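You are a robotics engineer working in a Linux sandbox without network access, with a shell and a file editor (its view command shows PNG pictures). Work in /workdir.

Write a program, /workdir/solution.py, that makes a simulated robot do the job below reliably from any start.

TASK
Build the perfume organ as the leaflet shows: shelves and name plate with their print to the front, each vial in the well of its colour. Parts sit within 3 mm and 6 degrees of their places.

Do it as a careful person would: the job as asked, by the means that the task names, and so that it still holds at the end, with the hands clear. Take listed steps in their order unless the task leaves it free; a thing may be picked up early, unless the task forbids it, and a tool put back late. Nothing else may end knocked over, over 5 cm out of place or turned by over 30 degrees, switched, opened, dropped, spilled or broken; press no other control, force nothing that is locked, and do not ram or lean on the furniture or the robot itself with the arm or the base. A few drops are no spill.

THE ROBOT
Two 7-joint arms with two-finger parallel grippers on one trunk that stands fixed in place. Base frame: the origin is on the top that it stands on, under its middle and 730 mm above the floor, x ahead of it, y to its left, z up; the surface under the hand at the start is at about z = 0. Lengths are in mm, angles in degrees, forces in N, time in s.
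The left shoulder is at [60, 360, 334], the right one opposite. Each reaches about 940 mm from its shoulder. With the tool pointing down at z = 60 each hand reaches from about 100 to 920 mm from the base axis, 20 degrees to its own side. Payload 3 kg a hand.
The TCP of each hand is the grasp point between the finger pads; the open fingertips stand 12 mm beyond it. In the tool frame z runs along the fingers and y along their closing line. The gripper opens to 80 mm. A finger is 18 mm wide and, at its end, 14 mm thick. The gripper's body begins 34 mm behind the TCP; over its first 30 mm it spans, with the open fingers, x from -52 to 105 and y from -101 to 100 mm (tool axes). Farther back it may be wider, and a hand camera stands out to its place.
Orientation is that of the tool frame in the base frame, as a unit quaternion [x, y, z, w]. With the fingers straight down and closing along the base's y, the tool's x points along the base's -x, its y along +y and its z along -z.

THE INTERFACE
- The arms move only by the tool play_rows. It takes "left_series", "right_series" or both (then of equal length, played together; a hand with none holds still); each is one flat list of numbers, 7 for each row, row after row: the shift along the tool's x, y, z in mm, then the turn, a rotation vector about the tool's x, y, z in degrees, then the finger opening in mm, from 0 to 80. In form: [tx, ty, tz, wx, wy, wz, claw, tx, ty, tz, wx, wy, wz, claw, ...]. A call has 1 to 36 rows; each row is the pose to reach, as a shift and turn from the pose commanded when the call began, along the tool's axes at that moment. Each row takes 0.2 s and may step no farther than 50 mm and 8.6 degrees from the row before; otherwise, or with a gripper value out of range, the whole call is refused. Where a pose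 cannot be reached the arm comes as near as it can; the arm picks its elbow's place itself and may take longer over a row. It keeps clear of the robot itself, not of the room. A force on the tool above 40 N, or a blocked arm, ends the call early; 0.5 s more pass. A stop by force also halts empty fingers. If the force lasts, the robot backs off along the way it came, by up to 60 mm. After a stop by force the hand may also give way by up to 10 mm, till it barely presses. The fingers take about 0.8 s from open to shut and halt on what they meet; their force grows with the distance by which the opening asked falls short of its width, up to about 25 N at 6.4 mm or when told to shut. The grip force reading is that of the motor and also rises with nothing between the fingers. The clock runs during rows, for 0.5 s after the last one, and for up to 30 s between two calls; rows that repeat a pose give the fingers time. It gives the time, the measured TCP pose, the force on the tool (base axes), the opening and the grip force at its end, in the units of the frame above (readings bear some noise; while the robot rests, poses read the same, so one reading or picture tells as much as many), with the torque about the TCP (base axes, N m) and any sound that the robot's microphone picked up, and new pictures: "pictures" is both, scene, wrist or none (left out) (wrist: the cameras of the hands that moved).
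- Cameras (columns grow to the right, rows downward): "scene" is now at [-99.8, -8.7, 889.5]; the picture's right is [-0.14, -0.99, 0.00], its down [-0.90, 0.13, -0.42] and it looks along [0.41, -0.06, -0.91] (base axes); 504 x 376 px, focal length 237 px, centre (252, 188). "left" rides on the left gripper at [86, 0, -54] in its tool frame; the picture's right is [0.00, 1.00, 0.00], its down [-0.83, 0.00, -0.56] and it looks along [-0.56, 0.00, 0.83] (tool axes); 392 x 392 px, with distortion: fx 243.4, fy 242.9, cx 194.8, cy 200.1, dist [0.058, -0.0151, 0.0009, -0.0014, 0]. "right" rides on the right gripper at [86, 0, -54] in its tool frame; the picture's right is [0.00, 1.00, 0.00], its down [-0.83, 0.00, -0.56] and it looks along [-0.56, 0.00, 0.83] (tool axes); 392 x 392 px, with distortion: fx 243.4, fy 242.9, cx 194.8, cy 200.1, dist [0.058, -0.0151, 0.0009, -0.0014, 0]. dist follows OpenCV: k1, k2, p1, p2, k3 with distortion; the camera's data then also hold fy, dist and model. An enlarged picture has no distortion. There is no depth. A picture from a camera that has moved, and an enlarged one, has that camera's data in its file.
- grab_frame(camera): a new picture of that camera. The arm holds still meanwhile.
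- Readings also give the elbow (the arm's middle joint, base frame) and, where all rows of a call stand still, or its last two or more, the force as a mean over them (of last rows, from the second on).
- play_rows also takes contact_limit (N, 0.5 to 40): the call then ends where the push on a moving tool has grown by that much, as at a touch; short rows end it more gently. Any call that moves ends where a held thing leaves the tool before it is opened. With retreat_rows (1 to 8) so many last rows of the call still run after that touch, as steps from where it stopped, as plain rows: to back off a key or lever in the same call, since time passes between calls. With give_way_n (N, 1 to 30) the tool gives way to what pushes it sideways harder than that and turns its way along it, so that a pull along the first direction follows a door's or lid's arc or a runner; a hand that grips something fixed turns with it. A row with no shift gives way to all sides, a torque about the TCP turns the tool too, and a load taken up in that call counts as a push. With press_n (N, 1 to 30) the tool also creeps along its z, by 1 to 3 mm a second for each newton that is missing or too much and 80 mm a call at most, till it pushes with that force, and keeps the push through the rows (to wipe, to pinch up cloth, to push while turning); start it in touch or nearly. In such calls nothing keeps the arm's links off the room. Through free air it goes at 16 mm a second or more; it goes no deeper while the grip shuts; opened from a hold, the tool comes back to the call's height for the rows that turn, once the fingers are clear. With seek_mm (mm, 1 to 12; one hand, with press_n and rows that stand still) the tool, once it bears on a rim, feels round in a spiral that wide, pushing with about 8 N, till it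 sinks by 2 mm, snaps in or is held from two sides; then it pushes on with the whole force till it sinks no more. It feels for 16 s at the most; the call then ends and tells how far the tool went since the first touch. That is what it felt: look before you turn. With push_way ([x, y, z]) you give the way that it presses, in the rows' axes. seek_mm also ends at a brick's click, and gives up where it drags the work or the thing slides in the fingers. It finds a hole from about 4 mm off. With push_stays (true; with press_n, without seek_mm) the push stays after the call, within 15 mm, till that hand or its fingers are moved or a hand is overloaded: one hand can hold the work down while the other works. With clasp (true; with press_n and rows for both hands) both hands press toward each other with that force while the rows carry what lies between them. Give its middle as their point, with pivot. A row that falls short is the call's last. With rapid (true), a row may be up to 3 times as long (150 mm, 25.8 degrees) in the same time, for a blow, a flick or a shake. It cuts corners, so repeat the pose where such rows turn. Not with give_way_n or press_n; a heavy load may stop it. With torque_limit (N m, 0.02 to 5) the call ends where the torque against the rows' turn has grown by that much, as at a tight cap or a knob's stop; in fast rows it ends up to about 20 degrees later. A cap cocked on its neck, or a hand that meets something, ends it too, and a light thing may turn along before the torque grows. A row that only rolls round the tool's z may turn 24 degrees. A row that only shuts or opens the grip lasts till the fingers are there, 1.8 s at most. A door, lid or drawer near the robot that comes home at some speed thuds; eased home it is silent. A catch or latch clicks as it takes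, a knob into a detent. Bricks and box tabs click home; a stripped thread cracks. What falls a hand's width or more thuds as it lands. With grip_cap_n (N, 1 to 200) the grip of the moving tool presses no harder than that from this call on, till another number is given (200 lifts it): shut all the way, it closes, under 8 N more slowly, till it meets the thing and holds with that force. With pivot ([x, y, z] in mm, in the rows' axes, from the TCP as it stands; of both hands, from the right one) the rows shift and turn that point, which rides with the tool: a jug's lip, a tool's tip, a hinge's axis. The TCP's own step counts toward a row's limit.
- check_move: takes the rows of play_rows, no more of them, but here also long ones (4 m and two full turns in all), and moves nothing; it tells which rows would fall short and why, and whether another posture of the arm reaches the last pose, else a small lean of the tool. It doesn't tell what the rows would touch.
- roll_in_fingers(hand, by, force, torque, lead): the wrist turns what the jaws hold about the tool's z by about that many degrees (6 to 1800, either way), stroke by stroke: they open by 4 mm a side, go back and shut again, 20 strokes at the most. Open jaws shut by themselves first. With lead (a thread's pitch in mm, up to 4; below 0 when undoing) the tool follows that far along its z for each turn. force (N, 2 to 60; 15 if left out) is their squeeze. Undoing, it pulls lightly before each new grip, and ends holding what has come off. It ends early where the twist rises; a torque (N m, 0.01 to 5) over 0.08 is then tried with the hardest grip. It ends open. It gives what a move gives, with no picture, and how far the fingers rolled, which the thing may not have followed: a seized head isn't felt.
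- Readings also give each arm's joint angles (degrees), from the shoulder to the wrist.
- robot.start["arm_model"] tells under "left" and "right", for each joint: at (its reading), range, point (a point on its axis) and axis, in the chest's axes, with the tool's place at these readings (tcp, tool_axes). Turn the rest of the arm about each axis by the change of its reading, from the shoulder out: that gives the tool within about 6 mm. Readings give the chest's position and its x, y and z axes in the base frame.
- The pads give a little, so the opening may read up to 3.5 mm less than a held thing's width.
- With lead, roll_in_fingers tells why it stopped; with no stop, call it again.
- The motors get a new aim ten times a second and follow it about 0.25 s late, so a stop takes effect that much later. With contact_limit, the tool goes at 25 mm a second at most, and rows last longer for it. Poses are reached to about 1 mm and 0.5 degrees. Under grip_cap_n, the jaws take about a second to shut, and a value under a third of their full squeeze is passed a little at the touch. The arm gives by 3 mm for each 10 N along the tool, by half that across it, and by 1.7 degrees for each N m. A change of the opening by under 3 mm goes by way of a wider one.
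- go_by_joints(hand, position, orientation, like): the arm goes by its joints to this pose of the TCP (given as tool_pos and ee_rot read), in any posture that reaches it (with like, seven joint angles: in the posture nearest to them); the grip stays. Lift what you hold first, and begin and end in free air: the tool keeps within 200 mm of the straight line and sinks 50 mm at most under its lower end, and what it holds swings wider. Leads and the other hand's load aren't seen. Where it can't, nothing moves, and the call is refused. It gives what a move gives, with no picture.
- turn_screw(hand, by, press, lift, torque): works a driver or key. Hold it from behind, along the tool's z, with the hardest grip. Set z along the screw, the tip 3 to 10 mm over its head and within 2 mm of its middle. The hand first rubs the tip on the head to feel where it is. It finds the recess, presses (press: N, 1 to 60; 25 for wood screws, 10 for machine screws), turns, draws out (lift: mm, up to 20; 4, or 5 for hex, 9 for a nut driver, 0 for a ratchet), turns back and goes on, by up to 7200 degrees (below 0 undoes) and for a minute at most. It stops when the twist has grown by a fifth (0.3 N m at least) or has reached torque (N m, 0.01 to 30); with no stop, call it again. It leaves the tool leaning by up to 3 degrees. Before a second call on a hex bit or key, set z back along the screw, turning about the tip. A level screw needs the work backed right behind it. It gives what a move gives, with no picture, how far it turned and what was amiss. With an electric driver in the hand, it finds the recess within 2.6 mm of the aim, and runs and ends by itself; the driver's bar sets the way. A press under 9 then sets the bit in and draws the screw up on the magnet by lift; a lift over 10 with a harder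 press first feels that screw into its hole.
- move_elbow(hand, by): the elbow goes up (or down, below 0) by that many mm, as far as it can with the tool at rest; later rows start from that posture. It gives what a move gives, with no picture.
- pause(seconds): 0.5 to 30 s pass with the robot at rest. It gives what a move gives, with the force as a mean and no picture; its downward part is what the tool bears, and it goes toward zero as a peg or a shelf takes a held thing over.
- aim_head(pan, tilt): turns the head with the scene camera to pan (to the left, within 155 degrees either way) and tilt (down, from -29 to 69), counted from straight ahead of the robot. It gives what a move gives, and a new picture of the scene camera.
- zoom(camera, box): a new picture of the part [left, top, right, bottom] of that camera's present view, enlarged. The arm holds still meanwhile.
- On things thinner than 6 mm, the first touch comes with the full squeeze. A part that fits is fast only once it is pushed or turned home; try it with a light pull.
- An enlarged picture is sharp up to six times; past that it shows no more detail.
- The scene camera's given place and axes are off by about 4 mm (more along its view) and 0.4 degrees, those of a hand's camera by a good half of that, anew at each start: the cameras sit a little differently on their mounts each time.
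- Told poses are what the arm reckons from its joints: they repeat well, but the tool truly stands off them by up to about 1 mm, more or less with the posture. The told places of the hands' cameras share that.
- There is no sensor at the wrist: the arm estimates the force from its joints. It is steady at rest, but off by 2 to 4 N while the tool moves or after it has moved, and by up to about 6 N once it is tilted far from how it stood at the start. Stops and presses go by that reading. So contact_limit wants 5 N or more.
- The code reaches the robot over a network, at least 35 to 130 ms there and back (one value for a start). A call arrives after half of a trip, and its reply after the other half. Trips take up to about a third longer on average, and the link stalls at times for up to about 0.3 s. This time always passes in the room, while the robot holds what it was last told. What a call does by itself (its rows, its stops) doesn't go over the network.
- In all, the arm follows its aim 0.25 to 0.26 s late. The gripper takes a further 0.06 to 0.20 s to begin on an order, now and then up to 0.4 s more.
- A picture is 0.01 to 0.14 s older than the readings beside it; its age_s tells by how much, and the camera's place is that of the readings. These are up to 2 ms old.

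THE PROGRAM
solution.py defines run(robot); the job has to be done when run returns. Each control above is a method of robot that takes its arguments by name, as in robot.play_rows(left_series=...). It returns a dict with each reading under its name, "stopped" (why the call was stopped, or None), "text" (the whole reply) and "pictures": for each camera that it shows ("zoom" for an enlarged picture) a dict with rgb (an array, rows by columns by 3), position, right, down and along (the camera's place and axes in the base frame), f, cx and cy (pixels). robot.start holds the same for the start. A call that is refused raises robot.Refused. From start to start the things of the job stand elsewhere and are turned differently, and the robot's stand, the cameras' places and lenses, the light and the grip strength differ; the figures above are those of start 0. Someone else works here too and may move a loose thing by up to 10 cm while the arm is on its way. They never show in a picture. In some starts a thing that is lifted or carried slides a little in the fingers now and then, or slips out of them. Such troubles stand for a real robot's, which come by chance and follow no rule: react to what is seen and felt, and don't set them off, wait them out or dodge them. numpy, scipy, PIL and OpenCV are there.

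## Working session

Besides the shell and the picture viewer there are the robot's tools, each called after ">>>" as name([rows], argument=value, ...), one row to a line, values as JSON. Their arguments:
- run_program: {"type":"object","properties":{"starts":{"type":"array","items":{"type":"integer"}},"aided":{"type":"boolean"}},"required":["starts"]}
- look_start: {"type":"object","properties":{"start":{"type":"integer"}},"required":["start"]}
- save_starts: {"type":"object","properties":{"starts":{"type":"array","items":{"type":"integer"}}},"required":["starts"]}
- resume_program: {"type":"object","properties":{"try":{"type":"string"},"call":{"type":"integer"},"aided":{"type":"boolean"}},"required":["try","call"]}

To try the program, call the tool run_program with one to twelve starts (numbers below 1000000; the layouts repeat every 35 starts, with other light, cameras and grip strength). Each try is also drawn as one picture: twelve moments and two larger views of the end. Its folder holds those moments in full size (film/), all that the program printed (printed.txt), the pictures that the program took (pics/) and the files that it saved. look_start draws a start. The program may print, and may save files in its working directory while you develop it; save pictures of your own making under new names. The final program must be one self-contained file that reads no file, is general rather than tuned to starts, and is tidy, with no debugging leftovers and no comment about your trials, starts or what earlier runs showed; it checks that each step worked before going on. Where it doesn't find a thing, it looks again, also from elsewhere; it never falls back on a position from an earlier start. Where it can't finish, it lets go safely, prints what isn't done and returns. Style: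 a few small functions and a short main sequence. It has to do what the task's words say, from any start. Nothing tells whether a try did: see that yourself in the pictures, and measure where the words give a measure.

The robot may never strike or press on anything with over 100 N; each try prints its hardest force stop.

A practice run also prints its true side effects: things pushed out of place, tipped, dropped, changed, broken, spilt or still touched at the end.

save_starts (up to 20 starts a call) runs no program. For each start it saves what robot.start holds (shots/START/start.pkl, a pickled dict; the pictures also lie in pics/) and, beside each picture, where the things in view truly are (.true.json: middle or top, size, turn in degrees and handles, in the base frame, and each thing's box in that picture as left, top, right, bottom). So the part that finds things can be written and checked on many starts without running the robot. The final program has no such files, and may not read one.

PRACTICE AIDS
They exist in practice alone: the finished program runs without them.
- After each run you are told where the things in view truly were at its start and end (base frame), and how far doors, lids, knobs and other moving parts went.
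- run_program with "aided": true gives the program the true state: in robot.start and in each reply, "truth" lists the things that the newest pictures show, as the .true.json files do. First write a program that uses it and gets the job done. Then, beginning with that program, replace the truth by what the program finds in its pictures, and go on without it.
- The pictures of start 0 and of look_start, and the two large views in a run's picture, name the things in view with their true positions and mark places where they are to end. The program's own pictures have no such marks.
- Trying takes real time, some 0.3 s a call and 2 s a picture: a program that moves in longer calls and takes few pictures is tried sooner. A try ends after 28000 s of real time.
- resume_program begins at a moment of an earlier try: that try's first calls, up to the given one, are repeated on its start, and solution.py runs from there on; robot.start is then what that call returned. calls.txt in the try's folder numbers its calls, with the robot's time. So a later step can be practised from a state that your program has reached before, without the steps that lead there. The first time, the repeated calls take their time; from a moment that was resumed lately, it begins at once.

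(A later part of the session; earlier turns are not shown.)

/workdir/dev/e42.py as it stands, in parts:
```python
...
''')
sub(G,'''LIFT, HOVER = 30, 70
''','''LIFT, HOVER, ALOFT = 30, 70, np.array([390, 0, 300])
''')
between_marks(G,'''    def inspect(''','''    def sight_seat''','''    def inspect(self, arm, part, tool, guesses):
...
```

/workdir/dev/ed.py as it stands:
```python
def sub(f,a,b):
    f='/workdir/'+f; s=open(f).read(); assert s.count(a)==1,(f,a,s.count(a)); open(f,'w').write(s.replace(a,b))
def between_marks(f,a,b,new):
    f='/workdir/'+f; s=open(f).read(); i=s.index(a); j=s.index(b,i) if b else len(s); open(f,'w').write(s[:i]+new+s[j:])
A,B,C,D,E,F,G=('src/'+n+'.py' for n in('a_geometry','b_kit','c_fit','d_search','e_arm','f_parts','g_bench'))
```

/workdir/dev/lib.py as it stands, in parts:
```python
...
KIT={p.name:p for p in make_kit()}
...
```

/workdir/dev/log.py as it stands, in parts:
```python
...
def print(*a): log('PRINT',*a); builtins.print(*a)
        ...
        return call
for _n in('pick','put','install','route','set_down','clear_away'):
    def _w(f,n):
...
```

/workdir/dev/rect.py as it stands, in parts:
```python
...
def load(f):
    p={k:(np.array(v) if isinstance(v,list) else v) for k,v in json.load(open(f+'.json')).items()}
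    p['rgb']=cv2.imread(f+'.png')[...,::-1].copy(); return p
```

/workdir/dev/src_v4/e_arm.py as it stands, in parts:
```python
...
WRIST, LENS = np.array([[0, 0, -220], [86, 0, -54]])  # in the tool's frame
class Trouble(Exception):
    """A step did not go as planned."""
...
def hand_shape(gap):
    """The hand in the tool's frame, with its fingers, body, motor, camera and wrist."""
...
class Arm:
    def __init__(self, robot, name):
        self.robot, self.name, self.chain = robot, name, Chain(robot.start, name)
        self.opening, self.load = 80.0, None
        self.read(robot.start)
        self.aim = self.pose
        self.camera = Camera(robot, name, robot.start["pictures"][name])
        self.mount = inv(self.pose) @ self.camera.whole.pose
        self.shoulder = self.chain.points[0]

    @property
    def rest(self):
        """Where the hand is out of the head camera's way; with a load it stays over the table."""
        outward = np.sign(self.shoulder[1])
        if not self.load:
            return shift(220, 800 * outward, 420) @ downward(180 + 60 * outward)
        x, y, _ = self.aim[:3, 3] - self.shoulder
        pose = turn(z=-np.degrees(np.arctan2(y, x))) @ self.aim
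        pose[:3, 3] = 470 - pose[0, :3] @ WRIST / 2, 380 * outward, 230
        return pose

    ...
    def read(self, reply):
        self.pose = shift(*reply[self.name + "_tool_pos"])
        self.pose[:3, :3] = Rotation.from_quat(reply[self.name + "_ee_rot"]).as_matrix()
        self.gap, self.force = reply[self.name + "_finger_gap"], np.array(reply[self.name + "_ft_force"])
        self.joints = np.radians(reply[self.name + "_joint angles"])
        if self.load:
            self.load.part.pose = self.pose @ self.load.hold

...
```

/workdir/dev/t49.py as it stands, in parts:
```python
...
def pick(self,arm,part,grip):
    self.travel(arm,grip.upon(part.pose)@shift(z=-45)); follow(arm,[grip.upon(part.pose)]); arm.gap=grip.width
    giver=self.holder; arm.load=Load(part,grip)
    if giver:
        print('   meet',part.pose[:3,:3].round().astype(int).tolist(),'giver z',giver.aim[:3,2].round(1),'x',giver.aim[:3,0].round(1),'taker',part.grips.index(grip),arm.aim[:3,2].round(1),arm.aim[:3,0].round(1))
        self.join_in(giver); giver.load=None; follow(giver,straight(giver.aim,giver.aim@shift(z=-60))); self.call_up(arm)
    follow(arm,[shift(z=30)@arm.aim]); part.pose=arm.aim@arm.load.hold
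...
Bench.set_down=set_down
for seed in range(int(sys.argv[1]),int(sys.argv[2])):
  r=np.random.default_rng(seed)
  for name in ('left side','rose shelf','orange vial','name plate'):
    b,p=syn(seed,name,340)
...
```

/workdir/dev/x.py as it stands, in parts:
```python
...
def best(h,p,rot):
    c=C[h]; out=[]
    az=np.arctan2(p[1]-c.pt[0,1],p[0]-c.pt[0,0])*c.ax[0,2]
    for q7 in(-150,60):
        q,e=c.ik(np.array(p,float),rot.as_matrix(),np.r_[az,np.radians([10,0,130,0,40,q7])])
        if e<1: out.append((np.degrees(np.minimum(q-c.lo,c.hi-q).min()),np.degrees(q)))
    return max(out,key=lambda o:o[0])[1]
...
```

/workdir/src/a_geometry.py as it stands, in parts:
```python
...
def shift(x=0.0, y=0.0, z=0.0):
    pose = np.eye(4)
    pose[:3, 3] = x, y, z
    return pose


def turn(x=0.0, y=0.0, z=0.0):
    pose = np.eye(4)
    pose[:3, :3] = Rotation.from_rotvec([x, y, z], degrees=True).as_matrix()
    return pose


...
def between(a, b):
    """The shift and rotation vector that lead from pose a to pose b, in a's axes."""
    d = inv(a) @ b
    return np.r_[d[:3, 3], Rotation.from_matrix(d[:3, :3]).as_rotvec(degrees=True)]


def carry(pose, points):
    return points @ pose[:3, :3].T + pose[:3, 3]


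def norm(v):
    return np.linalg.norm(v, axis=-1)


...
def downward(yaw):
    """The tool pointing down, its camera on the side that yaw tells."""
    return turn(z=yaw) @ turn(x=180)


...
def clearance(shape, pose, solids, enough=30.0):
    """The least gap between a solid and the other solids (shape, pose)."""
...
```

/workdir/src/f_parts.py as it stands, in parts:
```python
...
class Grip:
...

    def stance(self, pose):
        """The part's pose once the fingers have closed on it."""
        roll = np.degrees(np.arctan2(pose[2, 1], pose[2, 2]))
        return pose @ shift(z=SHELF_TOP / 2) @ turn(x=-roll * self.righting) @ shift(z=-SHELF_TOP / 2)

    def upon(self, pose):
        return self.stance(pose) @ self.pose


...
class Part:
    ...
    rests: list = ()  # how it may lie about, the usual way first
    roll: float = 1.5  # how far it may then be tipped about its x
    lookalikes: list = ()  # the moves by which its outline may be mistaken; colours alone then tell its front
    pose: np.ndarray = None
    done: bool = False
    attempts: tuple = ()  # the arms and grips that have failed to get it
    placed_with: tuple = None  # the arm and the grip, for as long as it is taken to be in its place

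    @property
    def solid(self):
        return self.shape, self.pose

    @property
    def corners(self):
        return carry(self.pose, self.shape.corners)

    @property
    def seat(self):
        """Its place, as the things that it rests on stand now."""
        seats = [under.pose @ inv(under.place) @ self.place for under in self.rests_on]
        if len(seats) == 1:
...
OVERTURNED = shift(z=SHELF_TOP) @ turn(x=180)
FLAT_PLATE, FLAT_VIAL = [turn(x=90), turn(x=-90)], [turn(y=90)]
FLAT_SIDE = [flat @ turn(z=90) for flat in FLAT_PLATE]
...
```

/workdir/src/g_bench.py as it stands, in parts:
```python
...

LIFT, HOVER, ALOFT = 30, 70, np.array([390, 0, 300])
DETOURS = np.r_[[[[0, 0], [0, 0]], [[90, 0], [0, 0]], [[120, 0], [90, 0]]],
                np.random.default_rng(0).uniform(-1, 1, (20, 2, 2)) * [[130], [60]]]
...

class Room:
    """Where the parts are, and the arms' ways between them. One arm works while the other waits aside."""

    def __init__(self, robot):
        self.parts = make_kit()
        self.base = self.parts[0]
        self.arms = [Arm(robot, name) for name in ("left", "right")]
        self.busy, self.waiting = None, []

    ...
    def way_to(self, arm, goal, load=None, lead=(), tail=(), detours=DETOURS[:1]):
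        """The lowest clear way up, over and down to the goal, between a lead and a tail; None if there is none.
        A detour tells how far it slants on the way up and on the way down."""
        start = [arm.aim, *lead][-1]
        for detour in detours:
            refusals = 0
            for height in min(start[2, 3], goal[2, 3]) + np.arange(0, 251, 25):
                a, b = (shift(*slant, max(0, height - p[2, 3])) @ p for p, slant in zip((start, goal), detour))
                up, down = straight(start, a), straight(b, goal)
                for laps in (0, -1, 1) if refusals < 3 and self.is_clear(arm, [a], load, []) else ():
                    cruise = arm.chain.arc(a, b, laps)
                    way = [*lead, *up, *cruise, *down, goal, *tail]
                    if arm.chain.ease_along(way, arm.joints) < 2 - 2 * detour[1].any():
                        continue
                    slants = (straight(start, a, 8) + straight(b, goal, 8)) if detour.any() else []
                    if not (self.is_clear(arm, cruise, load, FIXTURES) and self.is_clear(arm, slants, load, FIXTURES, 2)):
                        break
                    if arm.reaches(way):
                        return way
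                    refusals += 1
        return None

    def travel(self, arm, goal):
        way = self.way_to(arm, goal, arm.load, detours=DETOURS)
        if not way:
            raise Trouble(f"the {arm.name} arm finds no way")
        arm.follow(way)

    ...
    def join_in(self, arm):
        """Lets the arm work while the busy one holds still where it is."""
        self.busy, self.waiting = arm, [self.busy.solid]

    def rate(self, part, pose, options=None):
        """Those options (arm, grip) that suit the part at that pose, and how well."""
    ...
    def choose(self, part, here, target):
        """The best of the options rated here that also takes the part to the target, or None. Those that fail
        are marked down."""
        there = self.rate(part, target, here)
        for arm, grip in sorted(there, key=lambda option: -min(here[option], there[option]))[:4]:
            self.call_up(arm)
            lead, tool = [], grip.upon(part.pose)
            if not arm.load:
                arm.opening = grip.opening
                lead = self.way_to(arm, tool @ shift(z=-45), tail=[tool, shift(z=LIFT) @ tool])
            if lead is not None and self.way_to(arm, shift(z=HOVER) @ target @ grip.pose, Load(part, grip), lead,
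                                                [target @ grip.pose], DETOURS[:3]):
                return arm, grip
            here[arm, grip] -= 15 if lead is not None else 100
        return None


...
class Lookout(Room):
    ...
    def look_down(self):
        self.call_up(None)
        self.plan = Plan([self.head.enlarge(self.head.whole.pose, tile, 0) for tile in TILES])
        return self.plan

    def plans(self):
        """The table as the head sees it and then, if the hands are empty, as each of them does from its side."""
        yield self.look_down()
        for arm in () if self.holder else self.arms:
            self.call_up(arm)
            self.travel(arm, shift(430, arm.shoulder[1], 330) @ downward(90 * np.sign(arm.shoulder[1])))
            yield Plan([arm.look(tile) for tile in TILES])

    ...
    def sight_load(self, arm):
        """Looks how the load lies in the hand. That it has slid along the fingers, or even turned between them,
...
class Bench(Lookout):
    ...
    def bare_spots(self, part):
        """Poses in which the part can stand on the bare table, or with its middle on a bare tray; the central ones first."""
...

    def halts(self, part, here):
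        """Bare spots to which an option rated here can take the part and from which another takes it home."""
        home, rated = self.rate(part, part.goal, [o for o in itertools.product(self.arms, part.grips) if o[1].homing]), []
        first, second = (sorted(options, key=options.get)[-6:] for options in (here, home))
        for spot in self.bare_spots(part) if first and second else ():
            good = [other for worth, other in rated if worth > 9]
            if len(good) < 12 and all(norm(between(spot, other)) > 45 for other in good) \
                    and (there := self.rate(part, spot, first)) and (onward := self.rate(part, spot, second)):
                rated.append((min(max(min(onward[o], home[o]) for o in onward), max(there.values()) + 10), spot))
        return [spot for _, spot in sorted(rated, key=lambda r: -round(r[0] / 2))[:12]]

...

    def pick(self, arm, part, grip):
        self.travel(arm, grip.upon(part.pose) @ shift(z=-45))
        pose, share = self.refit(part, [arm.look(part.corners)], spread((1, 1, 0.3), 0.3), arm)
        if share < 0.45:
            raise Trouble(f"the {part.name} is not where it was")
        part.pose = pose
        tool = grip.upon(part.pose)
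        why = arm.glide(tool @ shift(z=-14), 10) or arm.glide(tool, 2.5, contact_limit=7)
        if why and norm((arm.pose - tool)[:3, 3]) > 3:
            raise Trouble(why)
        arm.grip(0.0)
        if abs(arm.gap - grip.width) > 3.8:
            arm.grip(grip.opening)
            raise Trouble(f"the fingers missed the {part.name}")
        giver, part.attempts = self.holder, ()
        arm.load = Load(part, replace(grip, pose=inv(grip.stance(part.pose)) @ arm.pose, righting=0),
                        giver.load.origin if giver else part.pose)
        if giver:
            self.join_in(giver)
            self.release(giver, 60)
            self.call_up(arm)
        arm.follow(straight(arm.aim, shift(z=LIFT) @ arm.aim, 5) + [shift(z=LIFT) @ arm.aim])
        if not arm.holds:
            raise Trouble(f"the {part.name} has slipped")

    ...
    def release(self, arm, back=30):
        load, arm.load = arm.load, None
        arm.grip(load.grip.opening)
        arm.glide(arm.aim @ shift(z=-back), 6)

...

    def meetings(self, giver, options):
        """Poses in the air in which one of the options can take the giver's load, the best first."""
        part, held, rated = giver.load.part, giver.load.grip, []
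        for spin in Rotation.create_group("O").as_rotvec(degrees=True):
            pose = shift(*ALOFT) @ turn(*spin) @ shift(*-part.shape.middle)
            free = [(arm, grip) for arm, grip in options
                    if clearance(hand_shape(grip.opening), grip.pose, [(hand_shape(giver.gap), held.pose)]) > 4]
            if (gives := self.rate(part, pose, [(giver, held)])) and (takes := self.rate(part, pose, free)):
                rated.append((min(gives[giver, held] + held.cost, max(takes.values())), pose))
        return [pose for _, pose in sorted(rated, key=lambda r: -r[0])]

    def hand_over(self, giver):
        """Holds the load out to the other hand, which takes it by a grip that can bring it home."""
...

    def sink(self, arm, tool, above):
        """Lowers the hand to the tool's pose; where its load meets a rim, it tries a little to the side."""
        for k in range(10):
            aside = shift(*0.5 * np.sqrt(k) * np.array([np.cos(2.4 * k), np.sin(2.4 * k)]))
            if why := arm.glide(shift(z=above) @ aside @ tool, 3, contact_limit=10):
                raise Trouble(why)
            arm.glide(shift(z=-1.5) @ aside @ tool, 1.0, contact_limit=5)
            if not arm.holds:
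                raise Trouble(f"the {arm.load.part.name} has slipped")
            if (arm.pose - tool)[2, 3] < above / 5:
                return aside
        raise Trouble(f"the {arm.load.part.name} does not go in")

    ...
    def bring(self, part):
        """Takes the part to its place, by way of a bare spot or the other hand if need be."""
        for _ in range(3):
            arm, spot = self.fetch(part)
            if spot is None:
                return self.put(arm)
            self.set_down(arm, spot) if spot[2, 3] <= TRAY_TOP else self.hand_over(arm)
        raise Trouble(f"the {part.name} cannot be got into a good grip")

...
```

```bash
cd /workdir/dev; cat > e43.py <<'E'
from ed import *
between_marks(G,'''    def halts(''','''    def pick(''','''    def ways_home(self, part):
        return self.rate(part, part.goal, [(arm, grip) for arm in self.arms for grip in part.grips if grip.homing])

    def halts(self, part, here):
        """Bare spots to which an option rated here can take the part and from which another takes it home."""
        home, rated = self.ways_home(part), []
        first, second = best(here, 6), best(home, 6)
        for spot in self.bare_spots(part) if first and second else ():
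            good = [other for worth, other in rated if worth > 9]
            if len(good) < 12 and all(norm(between(spot, other)) > 45 for other in good) \\
                    and (there := self.rate(part, spot, first)) and (onward := self.rate(part, spot, second)):
                rated.append((min(max(min(onward[o], home[o]) for o in onward), max(there.values()) + 10), spot))
        return [(spot, here) for _, spot in sorted(rated, key=lambda r: -round(r[0] / 2))[:12]]

    def meetings(self, part, here):
        """Poses in the air, each with an option rated here that holds the part there for the other hand to take."""
        home, rated = self.ways_home(part), {}
        for k, attitude in enumerate(MEETINGS):
            pose = attitude @ shift(*-part.shape.middle)
            gives, takes = self.rate(part, pose, best(here, 8)), self.rate(part, pose, best(home, 16))
            for give, take in itertools.product(gives, takes):
                if give[0] is not take[0] and clearance(*give[1].hand, [take[1].hand]) > 4:
                    rated[k, give] = max(rated.get((k, give), -99), min(here[give], gives[give]) + takes[take])
        return [(MEETINGS[k] @ shift(*-part.shape.middle), {give: 0}) for k, give in best(rated, 12)]

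    def route(self, part):
        """An arm and a grip for the part, and where it changes grips if that one cannot bring it home."""
        holder, failed = self.holder, [arm for arm, _ in part.attempts]
        here = {(holder, holder.load.grip): 0} if holder else self.rate(part, part.pose)
        here = {o: rating - 8 * part.attempts.count(o) for o, rating in here.items() if failed.count(o[0]) < 2} or here
        direct = {o: rating for o, rating in here.items() if o[1].homing and not (holder and holder.load.tries > 1)}
        if choice := self.choose(part, direct, part.goal):
            return *choice, None
        self.look_down()
        for stops in (self.halts, self.meetings):
            for spot, options in stops(part, here):
                if choice := self.choose(part, options, spot):
                    return *choice, spot
        raise Trouble(f"no hand can bring the {part.name} to its place")

''')
between_marks(G,'''    def meetings(self, giver''','''    def sink(''','''    def hand_over(self, giver, meeting):
        """Holds the load out to the other hand, which takes it by a grip that can bring it home."""
        part, taker = giver.load.part, next(arm for arm in self.arms if arm is not giver)
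        options = [(arm, grip) for arm, grip in self.ways_home(part) if arm is taker]
        self.travel(giver, meeting @ giver.load.grip.pose)
        self.sight_load(giver)
        self.join_in(taker)
        for _, grip in best(self.rate(part, part.pose, options), 4):
            taker.opening = grip.opening
            if self.way_to(taker, grip.upon(part.pose) @ shift(z=-45), tail=[grip.upon(part.pose)]):
                return self.pick(taker, part, grip)
        raise Trouble(f"the {part.name} cannot be handed over")

''')
sub(G,'self.hand_over(arm)','self.hand_over(arm, spot)')
sub(G,'''LIFT, HOVER, ALOFT = 30, 70, np.array([390, 0, 300])
''','''LIFT, HOVER = 30, 70
MEETINGS = [shift(390, 0, 300) @ turn(*spin) for spin in Rotation.create_group("O").as_rotvec(degrees=True)]
''')
sub(G,'''class Room:''','''def best(rated, count):
    return sorted(rated, key=rated.get, reverse=True)[:count]


class Room:''')
sub(G,'''in sorted(there, key=lambda option: -min(here[option], there[option]))[:4]:''','''in best({option: min(here[option], there[option]) for option in there}, 4):''')
sub(F,'''    def stance(self''','''    @property
    def hand(self):
        return hand_shape(self.opening), self.pose

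    def stance(self''')
E
python3 e43.py; cat > t50.py <<'E'
from lib import *
for n in ('left side','rose shelf','orange vial','name plate'):
    p=KIT[n]; print(n)
    for g in p.grips:
        if not g.homing and g.cost>=8 and not g.righting: print('  ',g.pose[:3,3].round(),g.pose[:3,2].round(1),g.pose[:3,0].round(1),[round(clearance(*g.hand,[h.hand])) for h in p.grips if h.homing][:12])
E
python3 t50.py | cut -c1-150 | awk 'NR<14 || /vial|plate/ || NR>32'
```

```text
left side
   [ 10. -14.  27.] [-1. -0. -0.] [ 0. -1.  0.] [3, 15, -13, 3, -13, 15]
   [ 12. -14.  27.] [-0.9  0.3 -0. ] [-0.3 -0.9 -0. ] [15, 19, 1, 13, 1, 19]
   [ 12. -14.  27.] [-0.9 -0.3 -0. ] [ 0.3 -0.9  0. ] [-19, -11, -20, -19, -20, -11]
   [ 10. -14.  27.] [-1. -0. -0.] [-0.  1. -0.] [3, 15, -13, 3, -13, 15]
   [ 12. -14.  27.] [-0.9 -0.3 -0. ] [-0.3  0.9 -0. ] [-19, -11, -20, -19, -20, -11]
   [ 12. -14.  27.] [-0.9  0.3 -0. ] [0.3 0.9 0. ] [15, 19, 1, 13, 1, 19]
   [-10. -14.  27.] [ 1.  0. -0.] [ 0. -1.  0.] [3, 15, -13, 3, -13, 15]
   [-12. -14.  27.] [ 0.9  0.3 -0. ] [ 0.3 -0.9 -0. ] [15, 19, 1, 13, 1, 19]
   [-12. -14.  27.] [ 0.9 -0.3 -0. ] [-0.3 -0.9  0. ] [-19, -11, -20, -19, -20, -11]
   [-10. -14.  27.] [ 1.  0. -0.] [-0.  1.  0.] [3, 15, -13, 3, -13, 15]
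   [-12. -14.  27.] [ 0.9 -0.3 -0. ] [0.3 0.9 0. ] [-19, -11, -20, -19, -20, -11]
   [-12. -14.  27.] [ 0.9  0.3 -0. ] [-0.3  0.9  0. ] [15, 19, 1, 13, 1, 19]
orange vial
   [-0.  0. 22.] [ 1. -0. -0.] [0. 0. 1.] [-22, -22, -22, -22, -22, -22, 0, -4, -4, 0, -4, -12]
   [-3.  0. 22.] [ 0.9 -0.  -0.3] [ 0.3 -0.   0.9] [-22, -22, -21, -21, -21, -21, -21, -21, -21, -21, -11, -12]
   [-3.  0. 22.] [ 0.9 -0.   0.3] [-0.3  0.   0.9] [-6, -6, -7, -7, -7, -7, 7, 13, 13, 7, 14, 4]
   [-0.  0. 22.] [ 1.  0. -0.] [-0.  0. -1.] [3, 3, 3, 3, 3, 3, 10, 10, 10, 10, 18, 18]
   [-3.  0. 22.] [0.9 0.  0.3] [ 0.3  0.  -0.9] [16, 16, 14, 14, 14, 14, 13, 13, 13, 13, 14, 14]
   [-3.  0. 22.] [ 0.9  0.  -0.3] [-0.3  0.  -0.9] [-12, -12, -10, -10, -10, -10, 3, 3, 3, 3, 10, 2]
name plate
   [-20.  11.  17.] [ 0. -1. -0.] [1. 0. 0.] [15, 17]
   [-20.  13.  17.] [-0.3 -0.9 -0. ] [ 0.9 -0.3 -0. ] [0, 20]
   [-20.  13.  17.] [ 0.3 -0.9 -0. ] [0.9 0.3 0. ] [24, -2]
   [-20.  11.  17.] [ 0. -1. -0.] [-1.  0. -0.] [23, 12]
   [-20.  13.  17.] [ 0.3 -0.9 -0. ] [-0.9 -0.3 -0. ] [30, -2]
   [-20.  13.  17.] [-0.3 -0.9 -0. ] [-0.9  0.3  0. ] [14, 11]
   [20. 11. 17.] [ 0. -1. -0.] [1. 0. 0.] [12, 23]
   [20. 13. 17.] [-0.3 -0.9 -0. ] [ 0.9 -0.3 -0. ] [-2, 30]
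   [20. 13. 17.] [ 0.3 -0.9 -0. ] [0.9 0.3 0. ] [11, 14]
   [20. 11. 17.] [ 0. -1. -0.] [-1.  0. -0.] [17, 15]
   [20. 13. 17.] [ 0.3 -0.9 -0. ] [-0.9 -0.3 -0. ] [20, 0]
   [20. 13. 17.] [-0.3 -0.9 -0. ] [-0.9  0.3  0. ] [-2, 24]
   [-20. -11.  17.] [ 0.  1. -0.] [1. 0. 0.] [15, 17]
   [-20. -13.  17.] [-0.3  0.9 -0. ] [ 0.9  0.3 -0. ] [0, 20]
   [-20. -13.  17.] [ 0.3  0.9 -0. ] [ 0.9 -0.3  0. ] [24, -2]
   [-20. -11.  17.] [ 0.  1. -0.] [-1.  0.  0.] [23, 12]
   [-20. -13.  17.] [ 0.3  0.9 -0. ] [-0.9  0.3  0. ] [30, -2]
   [-20. -13.  17.] [-0.3  0.9 -0. ] [-0.9 -0.3  0. ] [14, 11]
   [ 20. -11.  17.] [ 0.  1. -0.] [1. 0. 0.] [12, 23]
   [ 20. -13.  17.] [-0.3  0.9 -0. ] [ 0.9  0.3 -0. ] [-2, 30]
   [ 20. -13.  17.] [ 0.3  0.9 -0. ] [ 0.9 -0.3  0. ] [11, 14]
   [ 20. -11.  17.] [ 0.  1. -0.] [-1.  0.  0.] [17, 15]
   [ 20. -13.  17.] [ 0.3  0.9 -0. ] [-0.9  0.3  0. ] [20, 0]
   [ 20. -13.  17.] [-0.3  0.9 -0. ] [-0.9 -0.3  0. ] [-2, 24]
```

```bash
cd /workdir/dev; cat > e44.py <<'E'
from ed import *
sub(F,'[turn(y=90)]','[turn(y=90) @ turn(z=90)]')
sub(G,'best(here, 8)','best(here, 12)')
E
python3 e44.py; sed -i 's/self.join_in(giver); giver.load=None; follow(giver,straight(giver.aim,giver.aim@shift(z=-60))); self.call_up(arm)/self.join_in(giver); giver.load=None; follow(giver,straight(giver.aim,giver.aim@shift(z=-60)))\n        try: self.call_up(arm)\n        except Trouble:\n            print("joints",np.degrees(giver.joints).round()); w=Room.way_to; verbose(); self.way_to(giver,giver.rest); Room.way_to=w; raise/' t49.py
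(timeout 560 python3 t49.py 0 4 > a.txt 2>&1 &  timeout 560 python3 t49.py 4 8 > b.txt 2>&1; wait); cat a.txt b.txt | python3 -c "
import sys,re
print(re.sub(r'\n +',' | ',sys.stdin.read()))" | sed 's/meet \[\[[^g]*//' | cut -c1-560
```

```text
0 left side [160. 138.   4.] options 5 | giver z [ 0.  1. -0.] x [0. 0. 1.] taker 1 [ 0.9  0.  -0.3] [ 0.3 -0.   0.9] | put left | 9s
0 rose shelf [187. 102.  16.] options 10 | giver z [-0. -1.  0.] x [0. 0. 1.] taker 1 [0. 1. 0.] [-1.  0.  0.] | put left | 27s
0 orange vial [265. 298.  26.] options 4 | giver z [ 0. -1. -0.] x [ 0. -0.  1.] taker 13 [ 0.   0.4 -0.9] [0.  0.9 0.4]
joints [ 82.  56. -26.  65. -33. 138. -49.] | fail right None [390.   60.3 288.  -90. ] [ 220. -800.  420.  120.] 0.5s None | 0 0 [43, 43] True 100000000001111111111111111111111111111111111 | 100 0 [37, 37] False 000000000000111111111111111111111111111111111 | 200 0 [34, 34] True 000000000000001111111111111111111111111111111 | FAIL the right arm finds no way | 23s
0 name plate [417. 260.  15.] options 21 | giver z [ 0.  1. -0.] x [-1.  0.  0.] taker 0 [ 0.6 -0.  -0.8] [ 0.8 -0.   0.6] | put right | 11s
1 left side [152.  87.   4.] options 6 | giver z [ 1.  0. -0.] x [ 0. -1.  0.] taker 1 [ 0.  -0.3 -0.9] [ 0.   0.9 -0.3] | put left | 9s
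1 rose shelf [224. 161.  28.] options 10 | giver z [-0. -1.  0.] x [-0.  0.  1.] taker 0 [-0.  1.  0.] [-1. -0. -0.] | put left | 13s
1 orange vial [169. 195.  14.] options 2 | giver z [-0.   0.9  0.3] x [-0.   0.3 -0.9] taker 0 [ 0.  0. -1.] [-0.  1. -0.] | put left | 29s
1 name plate [ 152. -143.    3.] options 8 | giver z [ 0.  1. -0.] x [ 1. -0. -0.] taker 0 [ 0.6 -0.  -0.8] [ 0.8 -0.   0.6]
joints [  79.   55.  -18.   63.  -36.  143. -136.] | fail left None [370. -71. 300.  -0.] [ 220.  800.  420. -120.] 2.2s None | 0 1 [37, 37] True 1100000001110000011111111111111111111111111111 | 100 1 [29, 29] True 1000000011110000011111111111111111111111111111 | 200 1 [17, 17] True 1111111111110000011111111111111111111111111111 | FAIL the left arm finds no way | 34s
2 left side [ 181. -179.    4.] options 4 | giver z [ 0.  -0.9  0.3] x [-0.   0.3  0.9] taker 0 [ 1. -0. -0.] [ 0. -0.  1.] | put right | 17s
2 rose shelf [239. 256.  28.] options 10 | giver z [-0.  -0.9 -0.3] x [ 0.  -0.3  0.9] taker 1 [ 0.  1. -0.] [-1.  0.  0.] | put left | 18s
2 orange vial [ 239. -294.   26.] options 0 | FAIL no hand can bring the orange vial to its place | 6s
2 name plate [165. -66.   3.] options 6 | giver z [ 0.  1. -0.] x [-1.  0.  0.] taker 0 [ 0.6 -0.  -0.8] [ 0.8 -0.   0.6] | put right | 11s
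3 left side [212. 211.  16.] options 2 | FAIL no hand can bring the left side to its place | 6s
3 rose shelf [ 223. -212.   28.] options 6 | giver z [-0.9 -0.3  0. ] x [-0.3  0.9  0. ] taker 0 [ 1. -0. -0.] [0. 0. 1.]
joints [-14.  39.  37.  98.  38. 118. -43.] | fail left None [454.85  80.52 300.   110.  ] [ 220.  800.  420. -120.] 0.7s None | 0 0 [42, 42] True 000111111111111111111111111111 | 100 0 [47, 47] True 000111111111111111111111111111 | 200 0 [45, 45] True 000111111111111111111111111111 | FAIL the left arm finds no way | 26s
3 orange vial [ 326. -196.   26.] options 0 | FAIL no hand can bring the orange vial to its place | 5s
3 name plate [ 311. -295.   15.] options 13 | giver z [-0. -1. -0.] x [-1.  0.  0.] taker 1 [-0.6  0.  -0.8] [-0.8  0.   0.6] | put right | 13s
4 left side [ 201. -167.   16.] options 3 | FAIL no hand can bring the left side to its place | 12s
4 rose shelf [ 337. -157.   28.] options 0 | FAIL no hand can bring the rose shelf to its place | 1s
4 orange vial [ 218. -257.   26.] options 0 | FAIL no hand can bring the orange vial to its place | 6s
4 name plate [184. 101.   3.] options 10 | giver z [ 0.  1. -0.] x [-1.  0.  0.] taker 0 [ 0.6 -0.  -0.8] [ 0.8 -0.   0.6] | put left | 11s
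5 left side [208. -66.   4.] options 10 | FAIL the left side cannot be handed over | 31s
5 rose shelf [248. 293.  28.] options 16 | giver z [-0.  -0.9  0.3] x [0.  0.3 0.9] taker 1 [0. 1. 0.] [-1.  0.  0.]
joints [ 86.  77. -36.  55. -38. 143. -63.] | fail right None [390.    64.85 219.48  90.  ] [ 220. -800.  420.  120.] 1.8s None | 0 -1 [23, 23] True 110000000000000000000000000000000000011111111111111111111111111111111 | 100 -1 [25, 25] True 110000000000000000110000000000000000011111111111111111111111111111111 | 200 -1 [23, 23] True 110000000000111111110000000000000000011111111111111111111111111111111 | FAIL the right arm finds no way | 37s
5 orange vial [ 399. -216.   26.] options 0 | FAIL no hand can bring the orange vial to its place | 7s
5 name plate [251. 176.  15.] options 9 | giver z [-0. -1. -0.] x [-1.  0.  0.] taker 0 [ 0.6 -0.  -0.8] [ 0.8 -0.   0.6] | put left | 16s
6 left side [ 187. -269.    4.] options 0 | FAIL no hand can bring the left side to its place | 3s
6 rose shelf [444. 196.  28.] options 10 | giver z [-0. -1.  0.] x [0. 0. 1.] taker 3 [0. 1. 0.] [-1.  0.  0.] | put left | 23s
6 orange vial [212. 210.  26.] options 1 | giver z [-0.   0.9  0.3] x [-0.   0.3 -0.9] taker 0 [ 0.  0. -1.] [-0.  1. -0.] | put left | 16s
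6 name plate [ 187. -188.    3.] options 4 | giver z [ 0.3  0.9 -0. ] x [-0.9  0.3  0. ] taker 0 [-0.6  0.  -0.8] [-0.8  0.   0.6]
joints [105.  53. -47.  85. -33. 114.  32.] | fail left None [389.48 -69.6  300.   160.  ] [ 220.  800.  420. -120.] 1.1s None | 0 0 [36, 36] True 10000000000000011111111111111111111111111111 | 100 0 [41, 41] True 00000000000011111111111111111111111111111111 | 200 0 [50, 50] True 10000000011111111111111111111111111111111111 | FAIL the left arm finds no way | 25s
7 left side [208. 115.   4.] options 6 | giver z [ 1.  0. -0.] x [-0.  1.  0.] taker 1 [ 0.  -0.3 -0.9] [ 0.   0.9 -0.3] | put left | 20s
7 rose shelf [151. 198.  16.] options 4 | FAIL no hand can bring the rose shelf to its place | 12s
7 orange vial [264. 287.  26.] options 4 | giver z [-0.   0.9  0.3] x [-0.   0.3 -0.9] taker 0 [ 0.  0. -1.] [-0.  1. -0.] | put left | 18s
7 name plate [215. 103.   3.] options 15 | giver z [-0. -1. -0.] x [ 1. -0.  0.] taker 0 [ 0.6 -0.  -0.8] [ 0.8 -0.   0.6]
joints [  76.   60.  -20.   55.  -40.  142. -142.] | fail right None [410.  71. 300.  -0.] [ 220. -800.  420.  120.] 1.4s None | 0 -1 [37, 37] True 1000000011110000011111111111111111111111111111 | 100 -1 [29, 29] True 1111000111110000011111111111111111111111111111 | 200 -1 [17, 17] True 1111111111110000011111111111111111111111111111 | FAIL the right arm finds no way | 28s
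```

```bash
cd /workdir/dev; cat > e45.py <<'E'
from ed import *
sub(G,'''                if give[0] is not take[0] and clearance(*give[1].hand, [take[1].hand]) > 4:
                    rated[k, give] = max(rated.get((k, give), -99), min(here[give], gives[give]) + takes[take])
''','''                uncrossed = sum(carry(pose @ grip.pose, WRIST)[1] * np.sign(arm.shoulder[1]) for arm, grip in (give, take))
                if give[0] is not take[0] and uncrossed > 100 and clearance(*give[1].hand, [take[1].hand]) > 6:
                    worth = min(here[give], gives[give]) + takes[take] + uncrossed / 40
                    rated[k, give] = max(rated.get((k, give), worth), worth)
''')
E
python3 e45.py
(timeout 570 python3 t49.py 0 5 > a.txt 2>&1 &  timeout 570 python3 t49.py 5 10 > b.txt 2>&1; wait); cat a.txt b.txt | python3 -c "
import sys,re
print(re.sub(r'\n +',' | ',sys.stdin.read()))" | sed 's/meet \[\[[^g]*//' | grep -v "options 0" | grep FAIL | cut -c1-460; grep -c put a.txt b.txt
```

```text
joints [  -2.   56.   42.   72.   28.  132. -123.] | fail right None [ 460.    -19.75  314.   -122.8 ] [ 220. -800.  420.  120.] 0.6s None | 0 0 [34, 34] False 00000111111111111111111111111111111 | 100 0 [38, 38] True 00000111111111111111111111111111111 | 200 0 [37, 37] True 00000111111111111111111111111111111 | FAIL the right arm finds no way | 28s
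joints [ 15.  51.  15.  70.  38. 138.  43.] | fail right None [460.   -19.75 286.    42.12] [ 220. -800.  420.  120.] 0.4s None | 0 0 [43, 43] True 000000000000000111111111111111111 | 100 0 [37, 37] False 000000000000000111111111111111111 | 200 0 [26, 26] True 000000000000000111111111111111111 | FAIL the right arm finds no way | 22s
joints [  87.   12.   -4.  154. -101.  107.  -15.] | fail left None [ 321.4    19.75  265.48 -180.  ] [ 220.  800.  420. -120.] 1.1s None | 0 1 [20, 20] True 00000000000011111111100011111111111111111111111111111111111111111111111111111111 | 100 1 [16, 16] False 00000000000011111111100011111111111111111111111111111111111111111111111111111111 | 200 1 [15, 15] True 00111111110111111111111111111111111111111111111111111111111111111111111111111111 | FAIL the lef
3 left side [212. 211.  16.] options 2 | FAIL no hand can bring the left side to its place | 6s
4 left side [ 201. -167.   16.] options 3 | FAIL no hand can bring the left side to its place | 10s
joints [ 13.  52.  19.  71.  36. 136.  44.] | fail right None [460.   -19.75 286.    42.12] [ 220. -800.  420.  120.] 0.6s None | 0 0 [44, 44] True 000000000000000111111111111111111 | 100 0 [37, 37] False 000000000000000111111111111111111 | 200 0 [26, 26] True 000000000000000111111111111111111 | FAIL the right arm finds no way | 22s
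9 orange vial [ 166. -225.   14.] options 1 | FAIL no hand can bring the orange vial to its place | 14s
a.txt:11
b.txt:13
```

```bash
cd /workdir/dev; cat > e46.py <<'E'
from ed import *
between_marks(G,'''    def meetings(''','''    def route(''','''    def meetings(self, part, here):
        """Poses in the air, each with an option rated here that holds the part there, from its own side, for the
        other hand to take."""
        home, rated = self.ways_home(part), {}
        poses = [meeting @ shift(*-part.shape.middle) for meeting in MEETINGS]
        for k, pose in enumerate(poses):
            gives, takes = (self.rate(part, pose, [(arm, grip) for arm, grip in best(options, 16)
                                                   if carry(pose @ grip.pose, WRIST)[1] * np.sign(arm.shoulder[1]) > aside])
                            for options, aside in ((here, 100), (home, -60)))
            for give in gives:
                free = [takes[take] for take in takes if take[0] is not give[0] and clearance(*give[1].hand, [take[1].hand]) > 6]
                if free:
                    rated[k, give] = min(here[give], gives[give]) + max(free)
        return [(poses[k], {give: 0}) for k, give in best(rated, 12)]

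''')
E
python3 e46.py
(timeout 570 python3 t49.py 0 6 > a.txt 2>&1 &  timeout 570 python3 t49.py 6 12 > b.txt 2>&1; wait); cat a.txt b.txt | python3 -c "
import sys,re
print(re.sub(r'\n +',' | ',sys.stdin.read()))" | sed 's/meet \[\[[^g]*//' | grep -v "options 0" | grep FAIL | cut -c1-460; grep -c put a.txt b.txt
```

```text
1 left side [152.  87.   4.] options 6 | FAIL the left side cannot be handed over | 21s
3 left side [212. 211.  16.] options 2 | FAIL no hand can bring the left side to its place | 5s
joints [-14.  39.  37.  98.  38. 118. -43.] | fail left None [454.85  80.52 300.   110.  ] [ 220.  800.  420. -120.] 0.7s None | 0 0 [42, 42] True 000111111111111111111111111111 | 100 0 [47, 47] True 000111111111111111111111111111 | 200 0 [45, 45] True 000111111111111111111111111111 | FAIL the left arm finds no way | 29s
4 left side [ 201. -167.   16.] options 3 | FAIL no hand can bring the left side to its place | 7s
5 left side [208. -66.   4.] options 10 | FAIL the left side cannot be handed over | 12s
joints [-19.  42.  43.  98.  35. 116. -41.] | fail right None [ 454.85  -80.52  300.   -110.  ] [ 220. -800.  420.  120.] 0.7s None | 0 0 [42, 42] True 000111111111111111111111111111 | 100 0 [47, 47] True 000111111111111111111111111111 | 200 0 [46, 46] True 000111111111111111111111111111 | FAIL the right arm finds no way | 28s
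7 left side [208. 115.   4.] options 6 | FAIL the left side cannot be handed over | 15s
8 name plate [ 178. -254.    3.] options 4 | FAIL no hand can bring the name plate to its place | 24s
9 orange vial [ 166. -225.   14.] options 1 | FAIL no hand can bring the orange vial to its place | 9s
10 left side [ 184. -160.    4.] options 2 | FAIL no hand can bring the left side to its place | 4s
joints [-21.  43.  45.  98.  34. 115. -40.] | fail right None [ 454.85  -80.52  300.   -110.  ] [ 220. -800.  420.  120.] 0.7s None | 0 0 [42, 42] True 000111111111111111111111111111 | 100 0 [47, 47] True 000111111111111111111111111111 | 200 0 [46, 46] True 000111111111111111111111111111 | FAIL the right arm finds no way | 27s
a.txt:13
b.txt:10
```

```bash
cd /workdir/dev; cat > e47.py <<'E'
from ed import *
sub(G,'''if carry(pose @ grip.pose, WRIST)[1] * np.sign(arm.shoulder[1]) > aside])
                            for options, aside in ((here, 100), (home, -60)))''','''if (pose @ grip.pose)[1, 2] * np.sign(arm.shoulder[1]) < outward])
                            for options, outward in ((here, -0.8), (home, 0.4)))''')
sub(G,'if detour.any() else []','if detour.any() or self.waiting else []')
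E
python3 e47.py; sed "s/for name in ('left side','rose shelf','orange vial','name plate')/for name in ('left side',)/; s/^for seed/_j=Room.join_in\ndef j(s,a): _j(s,a); verbose(); print('giver',s.waiting[0][1].round(1)[:3].tolist())\nRoom.join_in=j\nfor seed/" t49.py > t51.py; python3 t51.py 1 2 | cut -c1-200 | head -30;  python3 t51.py 5 6 | cut -c1-200 | head -30
```

```text
1 left side [152.  87.   4.] options 6
giver [[0.0, -1.0, -0.0, 370.2], [0.0, -0.0, 1.0, -10.0], [-1.0, -0.0, 0.0, 286.0]]
 fail left None [ 220.  800.  420. -120.] [460.54  -0.   348.39 180.  ] 1.3s None
    0 0 [51, 51] True 1111111111111111111111111110000000
    100 0 [41, 41] True 1111111111111111111111111110000000
    200 0 [31, 31] True 1111111111111111111111111110000000
 fail left None [ 220.  800.  420. -120.] [460.54  -0.   348.39   0.  ] 1.3s None
    0 -1 [27, 27] True 111111111111111111111111111111111111100000
    100 -1 [35, 35] True 111111111111111111111111111111111111100000
    200 -1 [30, 30] True 111111111111111111111111111111111111100000
 fail left None [ 220.  800.  420. -120.] [463.25  -0.   333.   108.43] 0.8s None
    0 0 [41, 41] True 1111111111111111111111100000000000
    100 0 [36, 36] True 1111111111111111111111100000000000
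    200 0 [32, 32] True 1111111111111111111111100000000000
 fail left None [ 220.  800.  420. -120.] [463.25   0.   333.    45.  ] 1.3s None
    0 -1 [27, 27] True 1111111111111111111111111111111111000000
    100 -1 [33, 33] True 1111111111111111111111111111111111000000
    200 -1 [33, 33] True 1111111111111111111111111111111111000000
   FAIL the left side cannot be handed over
   24s
5 left side [208. -66.   4.] options 10
giver [[0.0, 1.0, -0.0, 370.2], [-0.3, -0.0, -0.9, 12.2], [-0.9, 0.0, 0.3, 286.0]]
 fail right None [ 220. -800.  420.  120.] [463.25  -0.   333.   108.16] 0.9s None
    0 0 [40, 40] True 1111111111111111111100000000000000
    100 0 [36, 36] True 1111111111111111111100000000000000
    200 0 [25, 25] True 1111111111111111111100000000000000
 fail right None [ 220. -800.  420.  120.] [463.25  -0.   333.    43.55] 1.8s None
   FAIL the left side cannot be handed over
   14s
```

```bash
cd /workdir/dev; cat > e48.py <<'E'
from ed import *
between_marks(G,'''    def meetings(''','''            for give in gives''','''    def meetings(self, part, here):
        """Poses in the air, each with an option rated here that holds the part out there for the other hand to take.
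        The giving hand points across and ahead, and the taking hand not much the other way."""
        home, rated = self.ways_home(part), {}
        poses = [meeting @ shift(*-part.shape.middle) for meeting in MEETINGS]
        for k, pose in enumerate(poses):
            gives, takes = (self.rate(part, pose, [(arm, grip) for arm, grip in best(options, 16)
                                                   if (pose @ grip.pose)[:2, 2] @ [0.5, -0.87 * arm.outward] > least])
                            for options, least in ((here, 0.6), (home, -0.4)))
''')
sub(E,'''        self.shoulder = self.chain.points[0]
''','''        self.shoulder = self.chain.points[0]
        self.outward = np.sign(self.shoulder[1])
''')
sub(E,'''        outward = np.sign(self.shoulder[1])
        if not self.load:
            return shift(220, 800 * outward, 420) @ downward(180 + 60 * outward)''','''        if not self.load:
            return shift(220, 800 * self.outward, 420) @ downward(180 + 60 * self.outward)''')
sub(E,'380 * outward','380 * self.outward')
sub(G,'downward(90 * np.sign(arm.shoulder[1]))','downward(90 * arm.outward)')
E
python3 e48.py
(timeout 570 python3 t49.py 0 6 > a.txt 2>&1 &  timeout 570 python3 t49.py 6 12 > b.txt 2>&1; wait); cat a.txt b.txt | python3 -c "
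import sys,re
print(re.sub(r'\n +',' | ',sys.stdin.read()))" | sed 's/meet \[\[[^g]*//' | grep -v "options 0" | grep FAIL | cut -c1-460; grep -c put a.txt b.txt
```

```text
0 left side [160. 138.   4.] options 5 | FAIL the left side cannot be handed over | 11s
2 left side [ 181. -179.    4.] options 4 | FAIL the left side cannot be handed over | 10s
3 left side [212. 211.  16.] options 2 | FAIL no hand can bring the left side to its place | 4s
4 left side [ 201. -167.   16.] options 3 | FAIL no hand can bring the left side to its place | 6s
joints [   9.   11.    5.  154.  108.  105. -166.] | fail right None [390.   -58.9  267.48  90.  ] [ 220. -800.  420.  120.] 0.2s None | 0 0 [6, 6] False 0111111111111111111111111111 | 100 0 [7, 7] False 0111111111111111111111111111 | 200 0 [12, 12] False 1111111111111111111111111111 | FAIL the right arm finds no way | 24s
6 name plate [ 187. -188.    3.] options 4 | FAIL the left arm finds no way | 48s
9 orange vial [ 166. -225.   14.] options 1 | FAIL no hand can bring the orange vial to its place | 8s
10 left side [ 184. -160.    4.] options 2 | FAIL no hand can bring the left side to its place | 4s
joints [   3.   21.    9.  151.  103.  105. -173.] | fail right None [390.   -64.85 219.48  90.  ] [ 220. -800.  420.  120.] 0.6s None | 0 0 [6, 6] False 0011111111111111111111111111 | 100 0 [6, 6] True 1111111111111111111111111111 | 200 0 [9, 9] True 1111111111111111111111111111 | FAIL the right arm finds no way | 22s
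a.txt:15
b.txt:10
```

```bash
cd /workdir/dev; cat > e49.py <<'E'
from ed import *
sub(G,'shift(390, 0, 300)','shift(440, 0, 300)')
sub(G,'self.release(giver, 60)','self.release(giver, 90)')
E
python3 e49.py; sed -i 's/shift(z=-60)/shift(z=-90)/' t49.py t51.py
(timeout 570 python3 t49.py 0 6 > a.txt 2>&1 &  timeout 570 python3 t49.py 6 12 > b.txt 2>&1; wait); cat a.txt b.txt | python3 -c "
import sys,re
print(re.sub(r'\n +',' | ',sys.stdin.read()))" | sed 's/meet \[\[[^g]*//' | grep -v "options 0" | grep FAIL | cut -c1-460; grep -c put a.txt b.txt;  python3 t51.py 0 1 | cut -c1-200 | head -12
```

```text
3 left side [212. 211.  16.] options 2 | FAIL no hand can bring the left side to its place | 4s
3 name plate [ 311. -295.   15.] options 13 | FAIL the name plate cannot be handed over | 11s
4 left side [ 201. -167.   16.] options 3 | FAIL no hand can bring the left side to its place | 6s
6 name plate [ 187. -188.    3.] options 4 | FAIL no hand can bring the name plate to its place | 21s
9 orange vial [ 166. -225.   14.] options 1 | FAIL no hand can bring the orange vial to its place | 8s
10 left side [ 184. -160.    4.] options 2 | FAIL no hand can bring the left side to its place | 4s
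joints [  -7.   27.   13.  143.   97.  103. -170.] | fail right None [440.   -93.04 209.22  90.  ] [ 220. -800.  420.  120.] 0.5s None | 0 0 [8, 8] False 0111111111111111111111111111 | 100 0 [7, 7] True 1111111111111111111111111111 | 200 0 [9, 9] True 1111111111111111111111111111 | FAIL the right arm finds no way | 23s
a.txt:16
b.txt:11
0 left side [160. 138.   4.] options 5
giver [[0.0, 1.0, 0.0, 459.8], [0.0, -0.0, 1.0, -10.0], [1.0, -0.0, -0.0, 286.0]]
 ok left None [ 220.  800.  420. -120.] [369.46  -0.   348.39  -0.  ] 0.4s (46, 16)
 ok left None [ 220.  800.  420. -120.] [369.46  -0.   348.39  -0.  ] 0.4s (45, 16)
   meet [[0, 0, -1], [-1, 0, 0], [0, 1, 0]] giver z [ 0.  1. -0.] x [0. 0. 1.] taker 1 [ 0.9  0.  -0.3] [ 0.3 -0.   0.9]
giver [[0.3, -0.0, 0.9, 411.8], [-0.0, -1.0, 0.0, -0.0], [0.9, -0.0, -0.3, 333.0]]
 ok right None [ 459.75 -100.    286.     54.97] [ 220. -800.  420.  120.] 0.1s (23, 25)
 ok right None [ 459.75 -100.    286.     54.97] [ 220. -800.  420.  120.] 0.1s (23, 25)
 ok left 1 [411.75  -0.   363.    -0.  ] [236.06 -16.97 151.   103.78] 0.1s (28, 9)
 ok left 1 [411.75  -0.   363.    -0.  ] [236.06 -16.97 151.   103.78] 0.1s (28, 9)
 ok left 1 [411.75  -0.   363.    -0.  ] [263.74 -10.18 151.   103.78] 0.1s (27, 11)
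 ok left 1 [411.75  -0.   363.    -0.  ] [263.74 -10.18 151.   103.78] 0.1s (27, 11)
```

```bash
cd /workdir; sed -i 's/shift(440, 0, 300)/shift(440, 0, 325)/' src/g_bench.py; sed -i "s/for _n in('pick','put',/for _n in('hand_over','pick','put',/" dev/log.py; python3 dev/build.py log.py m_drop.py
```

```text
1495 lines
```

>>> run_program(starts=[3,12])

```text
start 3: the program ran to its end; ended at 796 s after 490 calls; force stops 0; side effects: none; picture: runs/039_start3/film.png
truly, at the start (base frame, mm): organ base middle [339.0, -41.0, 8.0], turned 1.0 degrees; stepped side middle [355.0, -356.0, 52.0], turned -92.0 degrees; stepped side middle [353.0, -402.0, 52.0], turned -92.0 degrees; green organ shelf middle [348.0, 265.0, 20.0], turned -90.0 degrees; black essence vial middle [431.0, -256.0, 43.0], turned -92.0 degrees; red essence vial middle [290.0, -195.0, 43.0], turned -92.0 degrees; blue essence vial middle [357.0, -308.0, 43.0], turned -92.0 degrees; pink organ shelf middle [418.0, 265.0, 20.0], turned -90.0 degrees; pink essence vial middle [433.0, -201.0, 43.0], turned -92.0 degrees; purple essence vial middle [285.0, -305.0, 43.0], turned -92.0 degrees; white essence vial middle [359.0, -253.0, 43.0], turned -92.0 degrees; cream organ shelf middle [214.0, 185.0, 16.0], turned -68.0 degrees; yellow essence vial middle [361.0, -198.0, 43.0], turned -92.0 degrees; orange essence vial middle [429.0, -311.0, 43.0], turned -92.0 degrees; green essence vial middle [287.0, -250.0, 43.0], turned -92.0 degrees; name plate middle [488.0, 265.0, 21.0], turned -90.0 degrees
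truly, at the end (base frame, mm): organ base middle [339.0, -41.0, 8.0], turned 1.0 degrees; stepped side middle [434.0, -24.0, 54.0], turned 1.0 degrees; stepped side middle [244.0, -27.0, 54.0], turned 1.0 degrees; green organ shelf middle [339.0, -70.0, 40.0], turned 0.0 degrees; red essence vial middle [290.0, -195.0, 43.0], turned -92.0 degrees; blue essence vial middle [357.0, -308.0, 43.0], turned -92.0 degrees; pink organ shelf middle [338.0, -25.0, 68.0], turned 1.0 degrees; purple essence vial middle [285.0, -305.0, 43.0], turned -92.0 degrees; white essence vial middle [359.0, -253.0, 43.0], turned -92.0 degrees; cream organ shelf middle [338.0, 19.0, 96.0], turned 1.0 degrees; green essence vial middle [287.0, -250.0, 43.0], turned -92.0 degrees; name plate middle [490.0, 265.0, 21.0], turned -90.0 degrees; essence board middle [357.0, -298.0, 7.0], turned -92.0 degrees; organ leaflet middle [613.0, -103.0, 133.0], turned -92.0 degrees; shelf board middle [380.0, 265.0, 6.0], turned -90.0 degrees
dropped cream shelf
the cream shelf does not go in
the cream shelf does not go in
the fingers missed the rose shelf
dropped rose shelf
dropped teal shelf
enough

start 12: the program ran to its end; ended at 617 s after 343 calls; force stops 0; side effects: none; picture: runs/039_start12/film.png
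truly, at the start (base frame, mm): organ base middle [416.0, -28.0, 8.0], turned -85.0 degrees; stepped side middle [363.0, -357.0, 52.0], turned -92.0 degrees; stepped side middle [361.0, -403.0, 52.0], turned -92.0 degrees; green organ shelf middle [338.0, 258.0, 20.0], turned -88.0 degrees; black essence vial middle [439.0, -257.0, 43.0], turned -92.0 degrees; red essence vial middle [297.0, -197.0, 43.0], turned -92.0 degrees; blue essence vial middle [365.0, -309.0, 43.0], turned -92.0 degrees; pink organ shelf middle [407.0, 261.0, 20.0], turned -88.0 degrees; pink essence vial middle [441.0, -202.0, 43.0], turned -92.0 degrees; purple essence vial middle [293.0, -306.0, 43.0], turned -92.0 degrees; white essence vial middle [367.0, -254.0, 43.0], turned -92.0 degrees; cream organ shelf middle [206.0, 327.0, 16.0], turned -67.0 degrees; yellow essence vial middle [369.0, -199.0, 43.0], turned -92.0 degrees; orange essence vial middle [437.0, -312.0, 43.0], turned -92.0 degrees; green essence vial middle [295.0, -252.0, 43.0], turned -92.0 degrees; name plate middle [477.0, 264.0, 21.0], turned -88.0 degrees
truly, at the end (base frame, mm): organ base middle [416.0, -28.0, 8.0], turned -85.0 degrees; stepped side middle [440.0, -121.0, 54.0], turned -85.0 degrees; stepped side middle [423.0, 68.0, 54.0], turned -85.0 degrees; green organ shelf middle [302.0, -36.0, 17.0], turned -89.0 degrees; black essence vial middle [439.0, -257.0, 43.0], turned -92.0 degrees; red essence vial middle [297.0, -197.0, 43.0], turned -92.0 degrees; blue essence vial middle [365.0, -309.0, 43.0], turned -92.0 degrees; pink organ shelf middle [432.0, -27.0, 68.0], turned -85.0 degrees; pink essence vial middle [441.0, -202.0, 43.0], turned -92.0 degrees; purple essence vial middle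 [293.0, -306.0, 43.0], turned -92.0 degrees; white essence vial middle [367.0, -254.0, 43.0], turned -92.0 degrees; cream organ shelf middle [476.0, -23.0, 96.0], turned -85.0 degrees; yellow essence vial middle [369.0, -199.0, 43.0], turned -92.0 degrees; orange essence vial middle [437.0, -312.0, 43.0], turned -92.0 degrees; green essence vial middle [295.0, -252.0, 43.0], turned -92.0 degrees; name plate middle [477.0, 264.0, 21.0], turned -87.0 degrees
dropped cream shelf
dropped rose shelf
dropped teal shelf
no hand can bring the teal shelf to its place
no hand can bring the teal shelf to its place
no hand can bring the teal shelf to its place
no hand can bring the teal shelf to its place
enough
```

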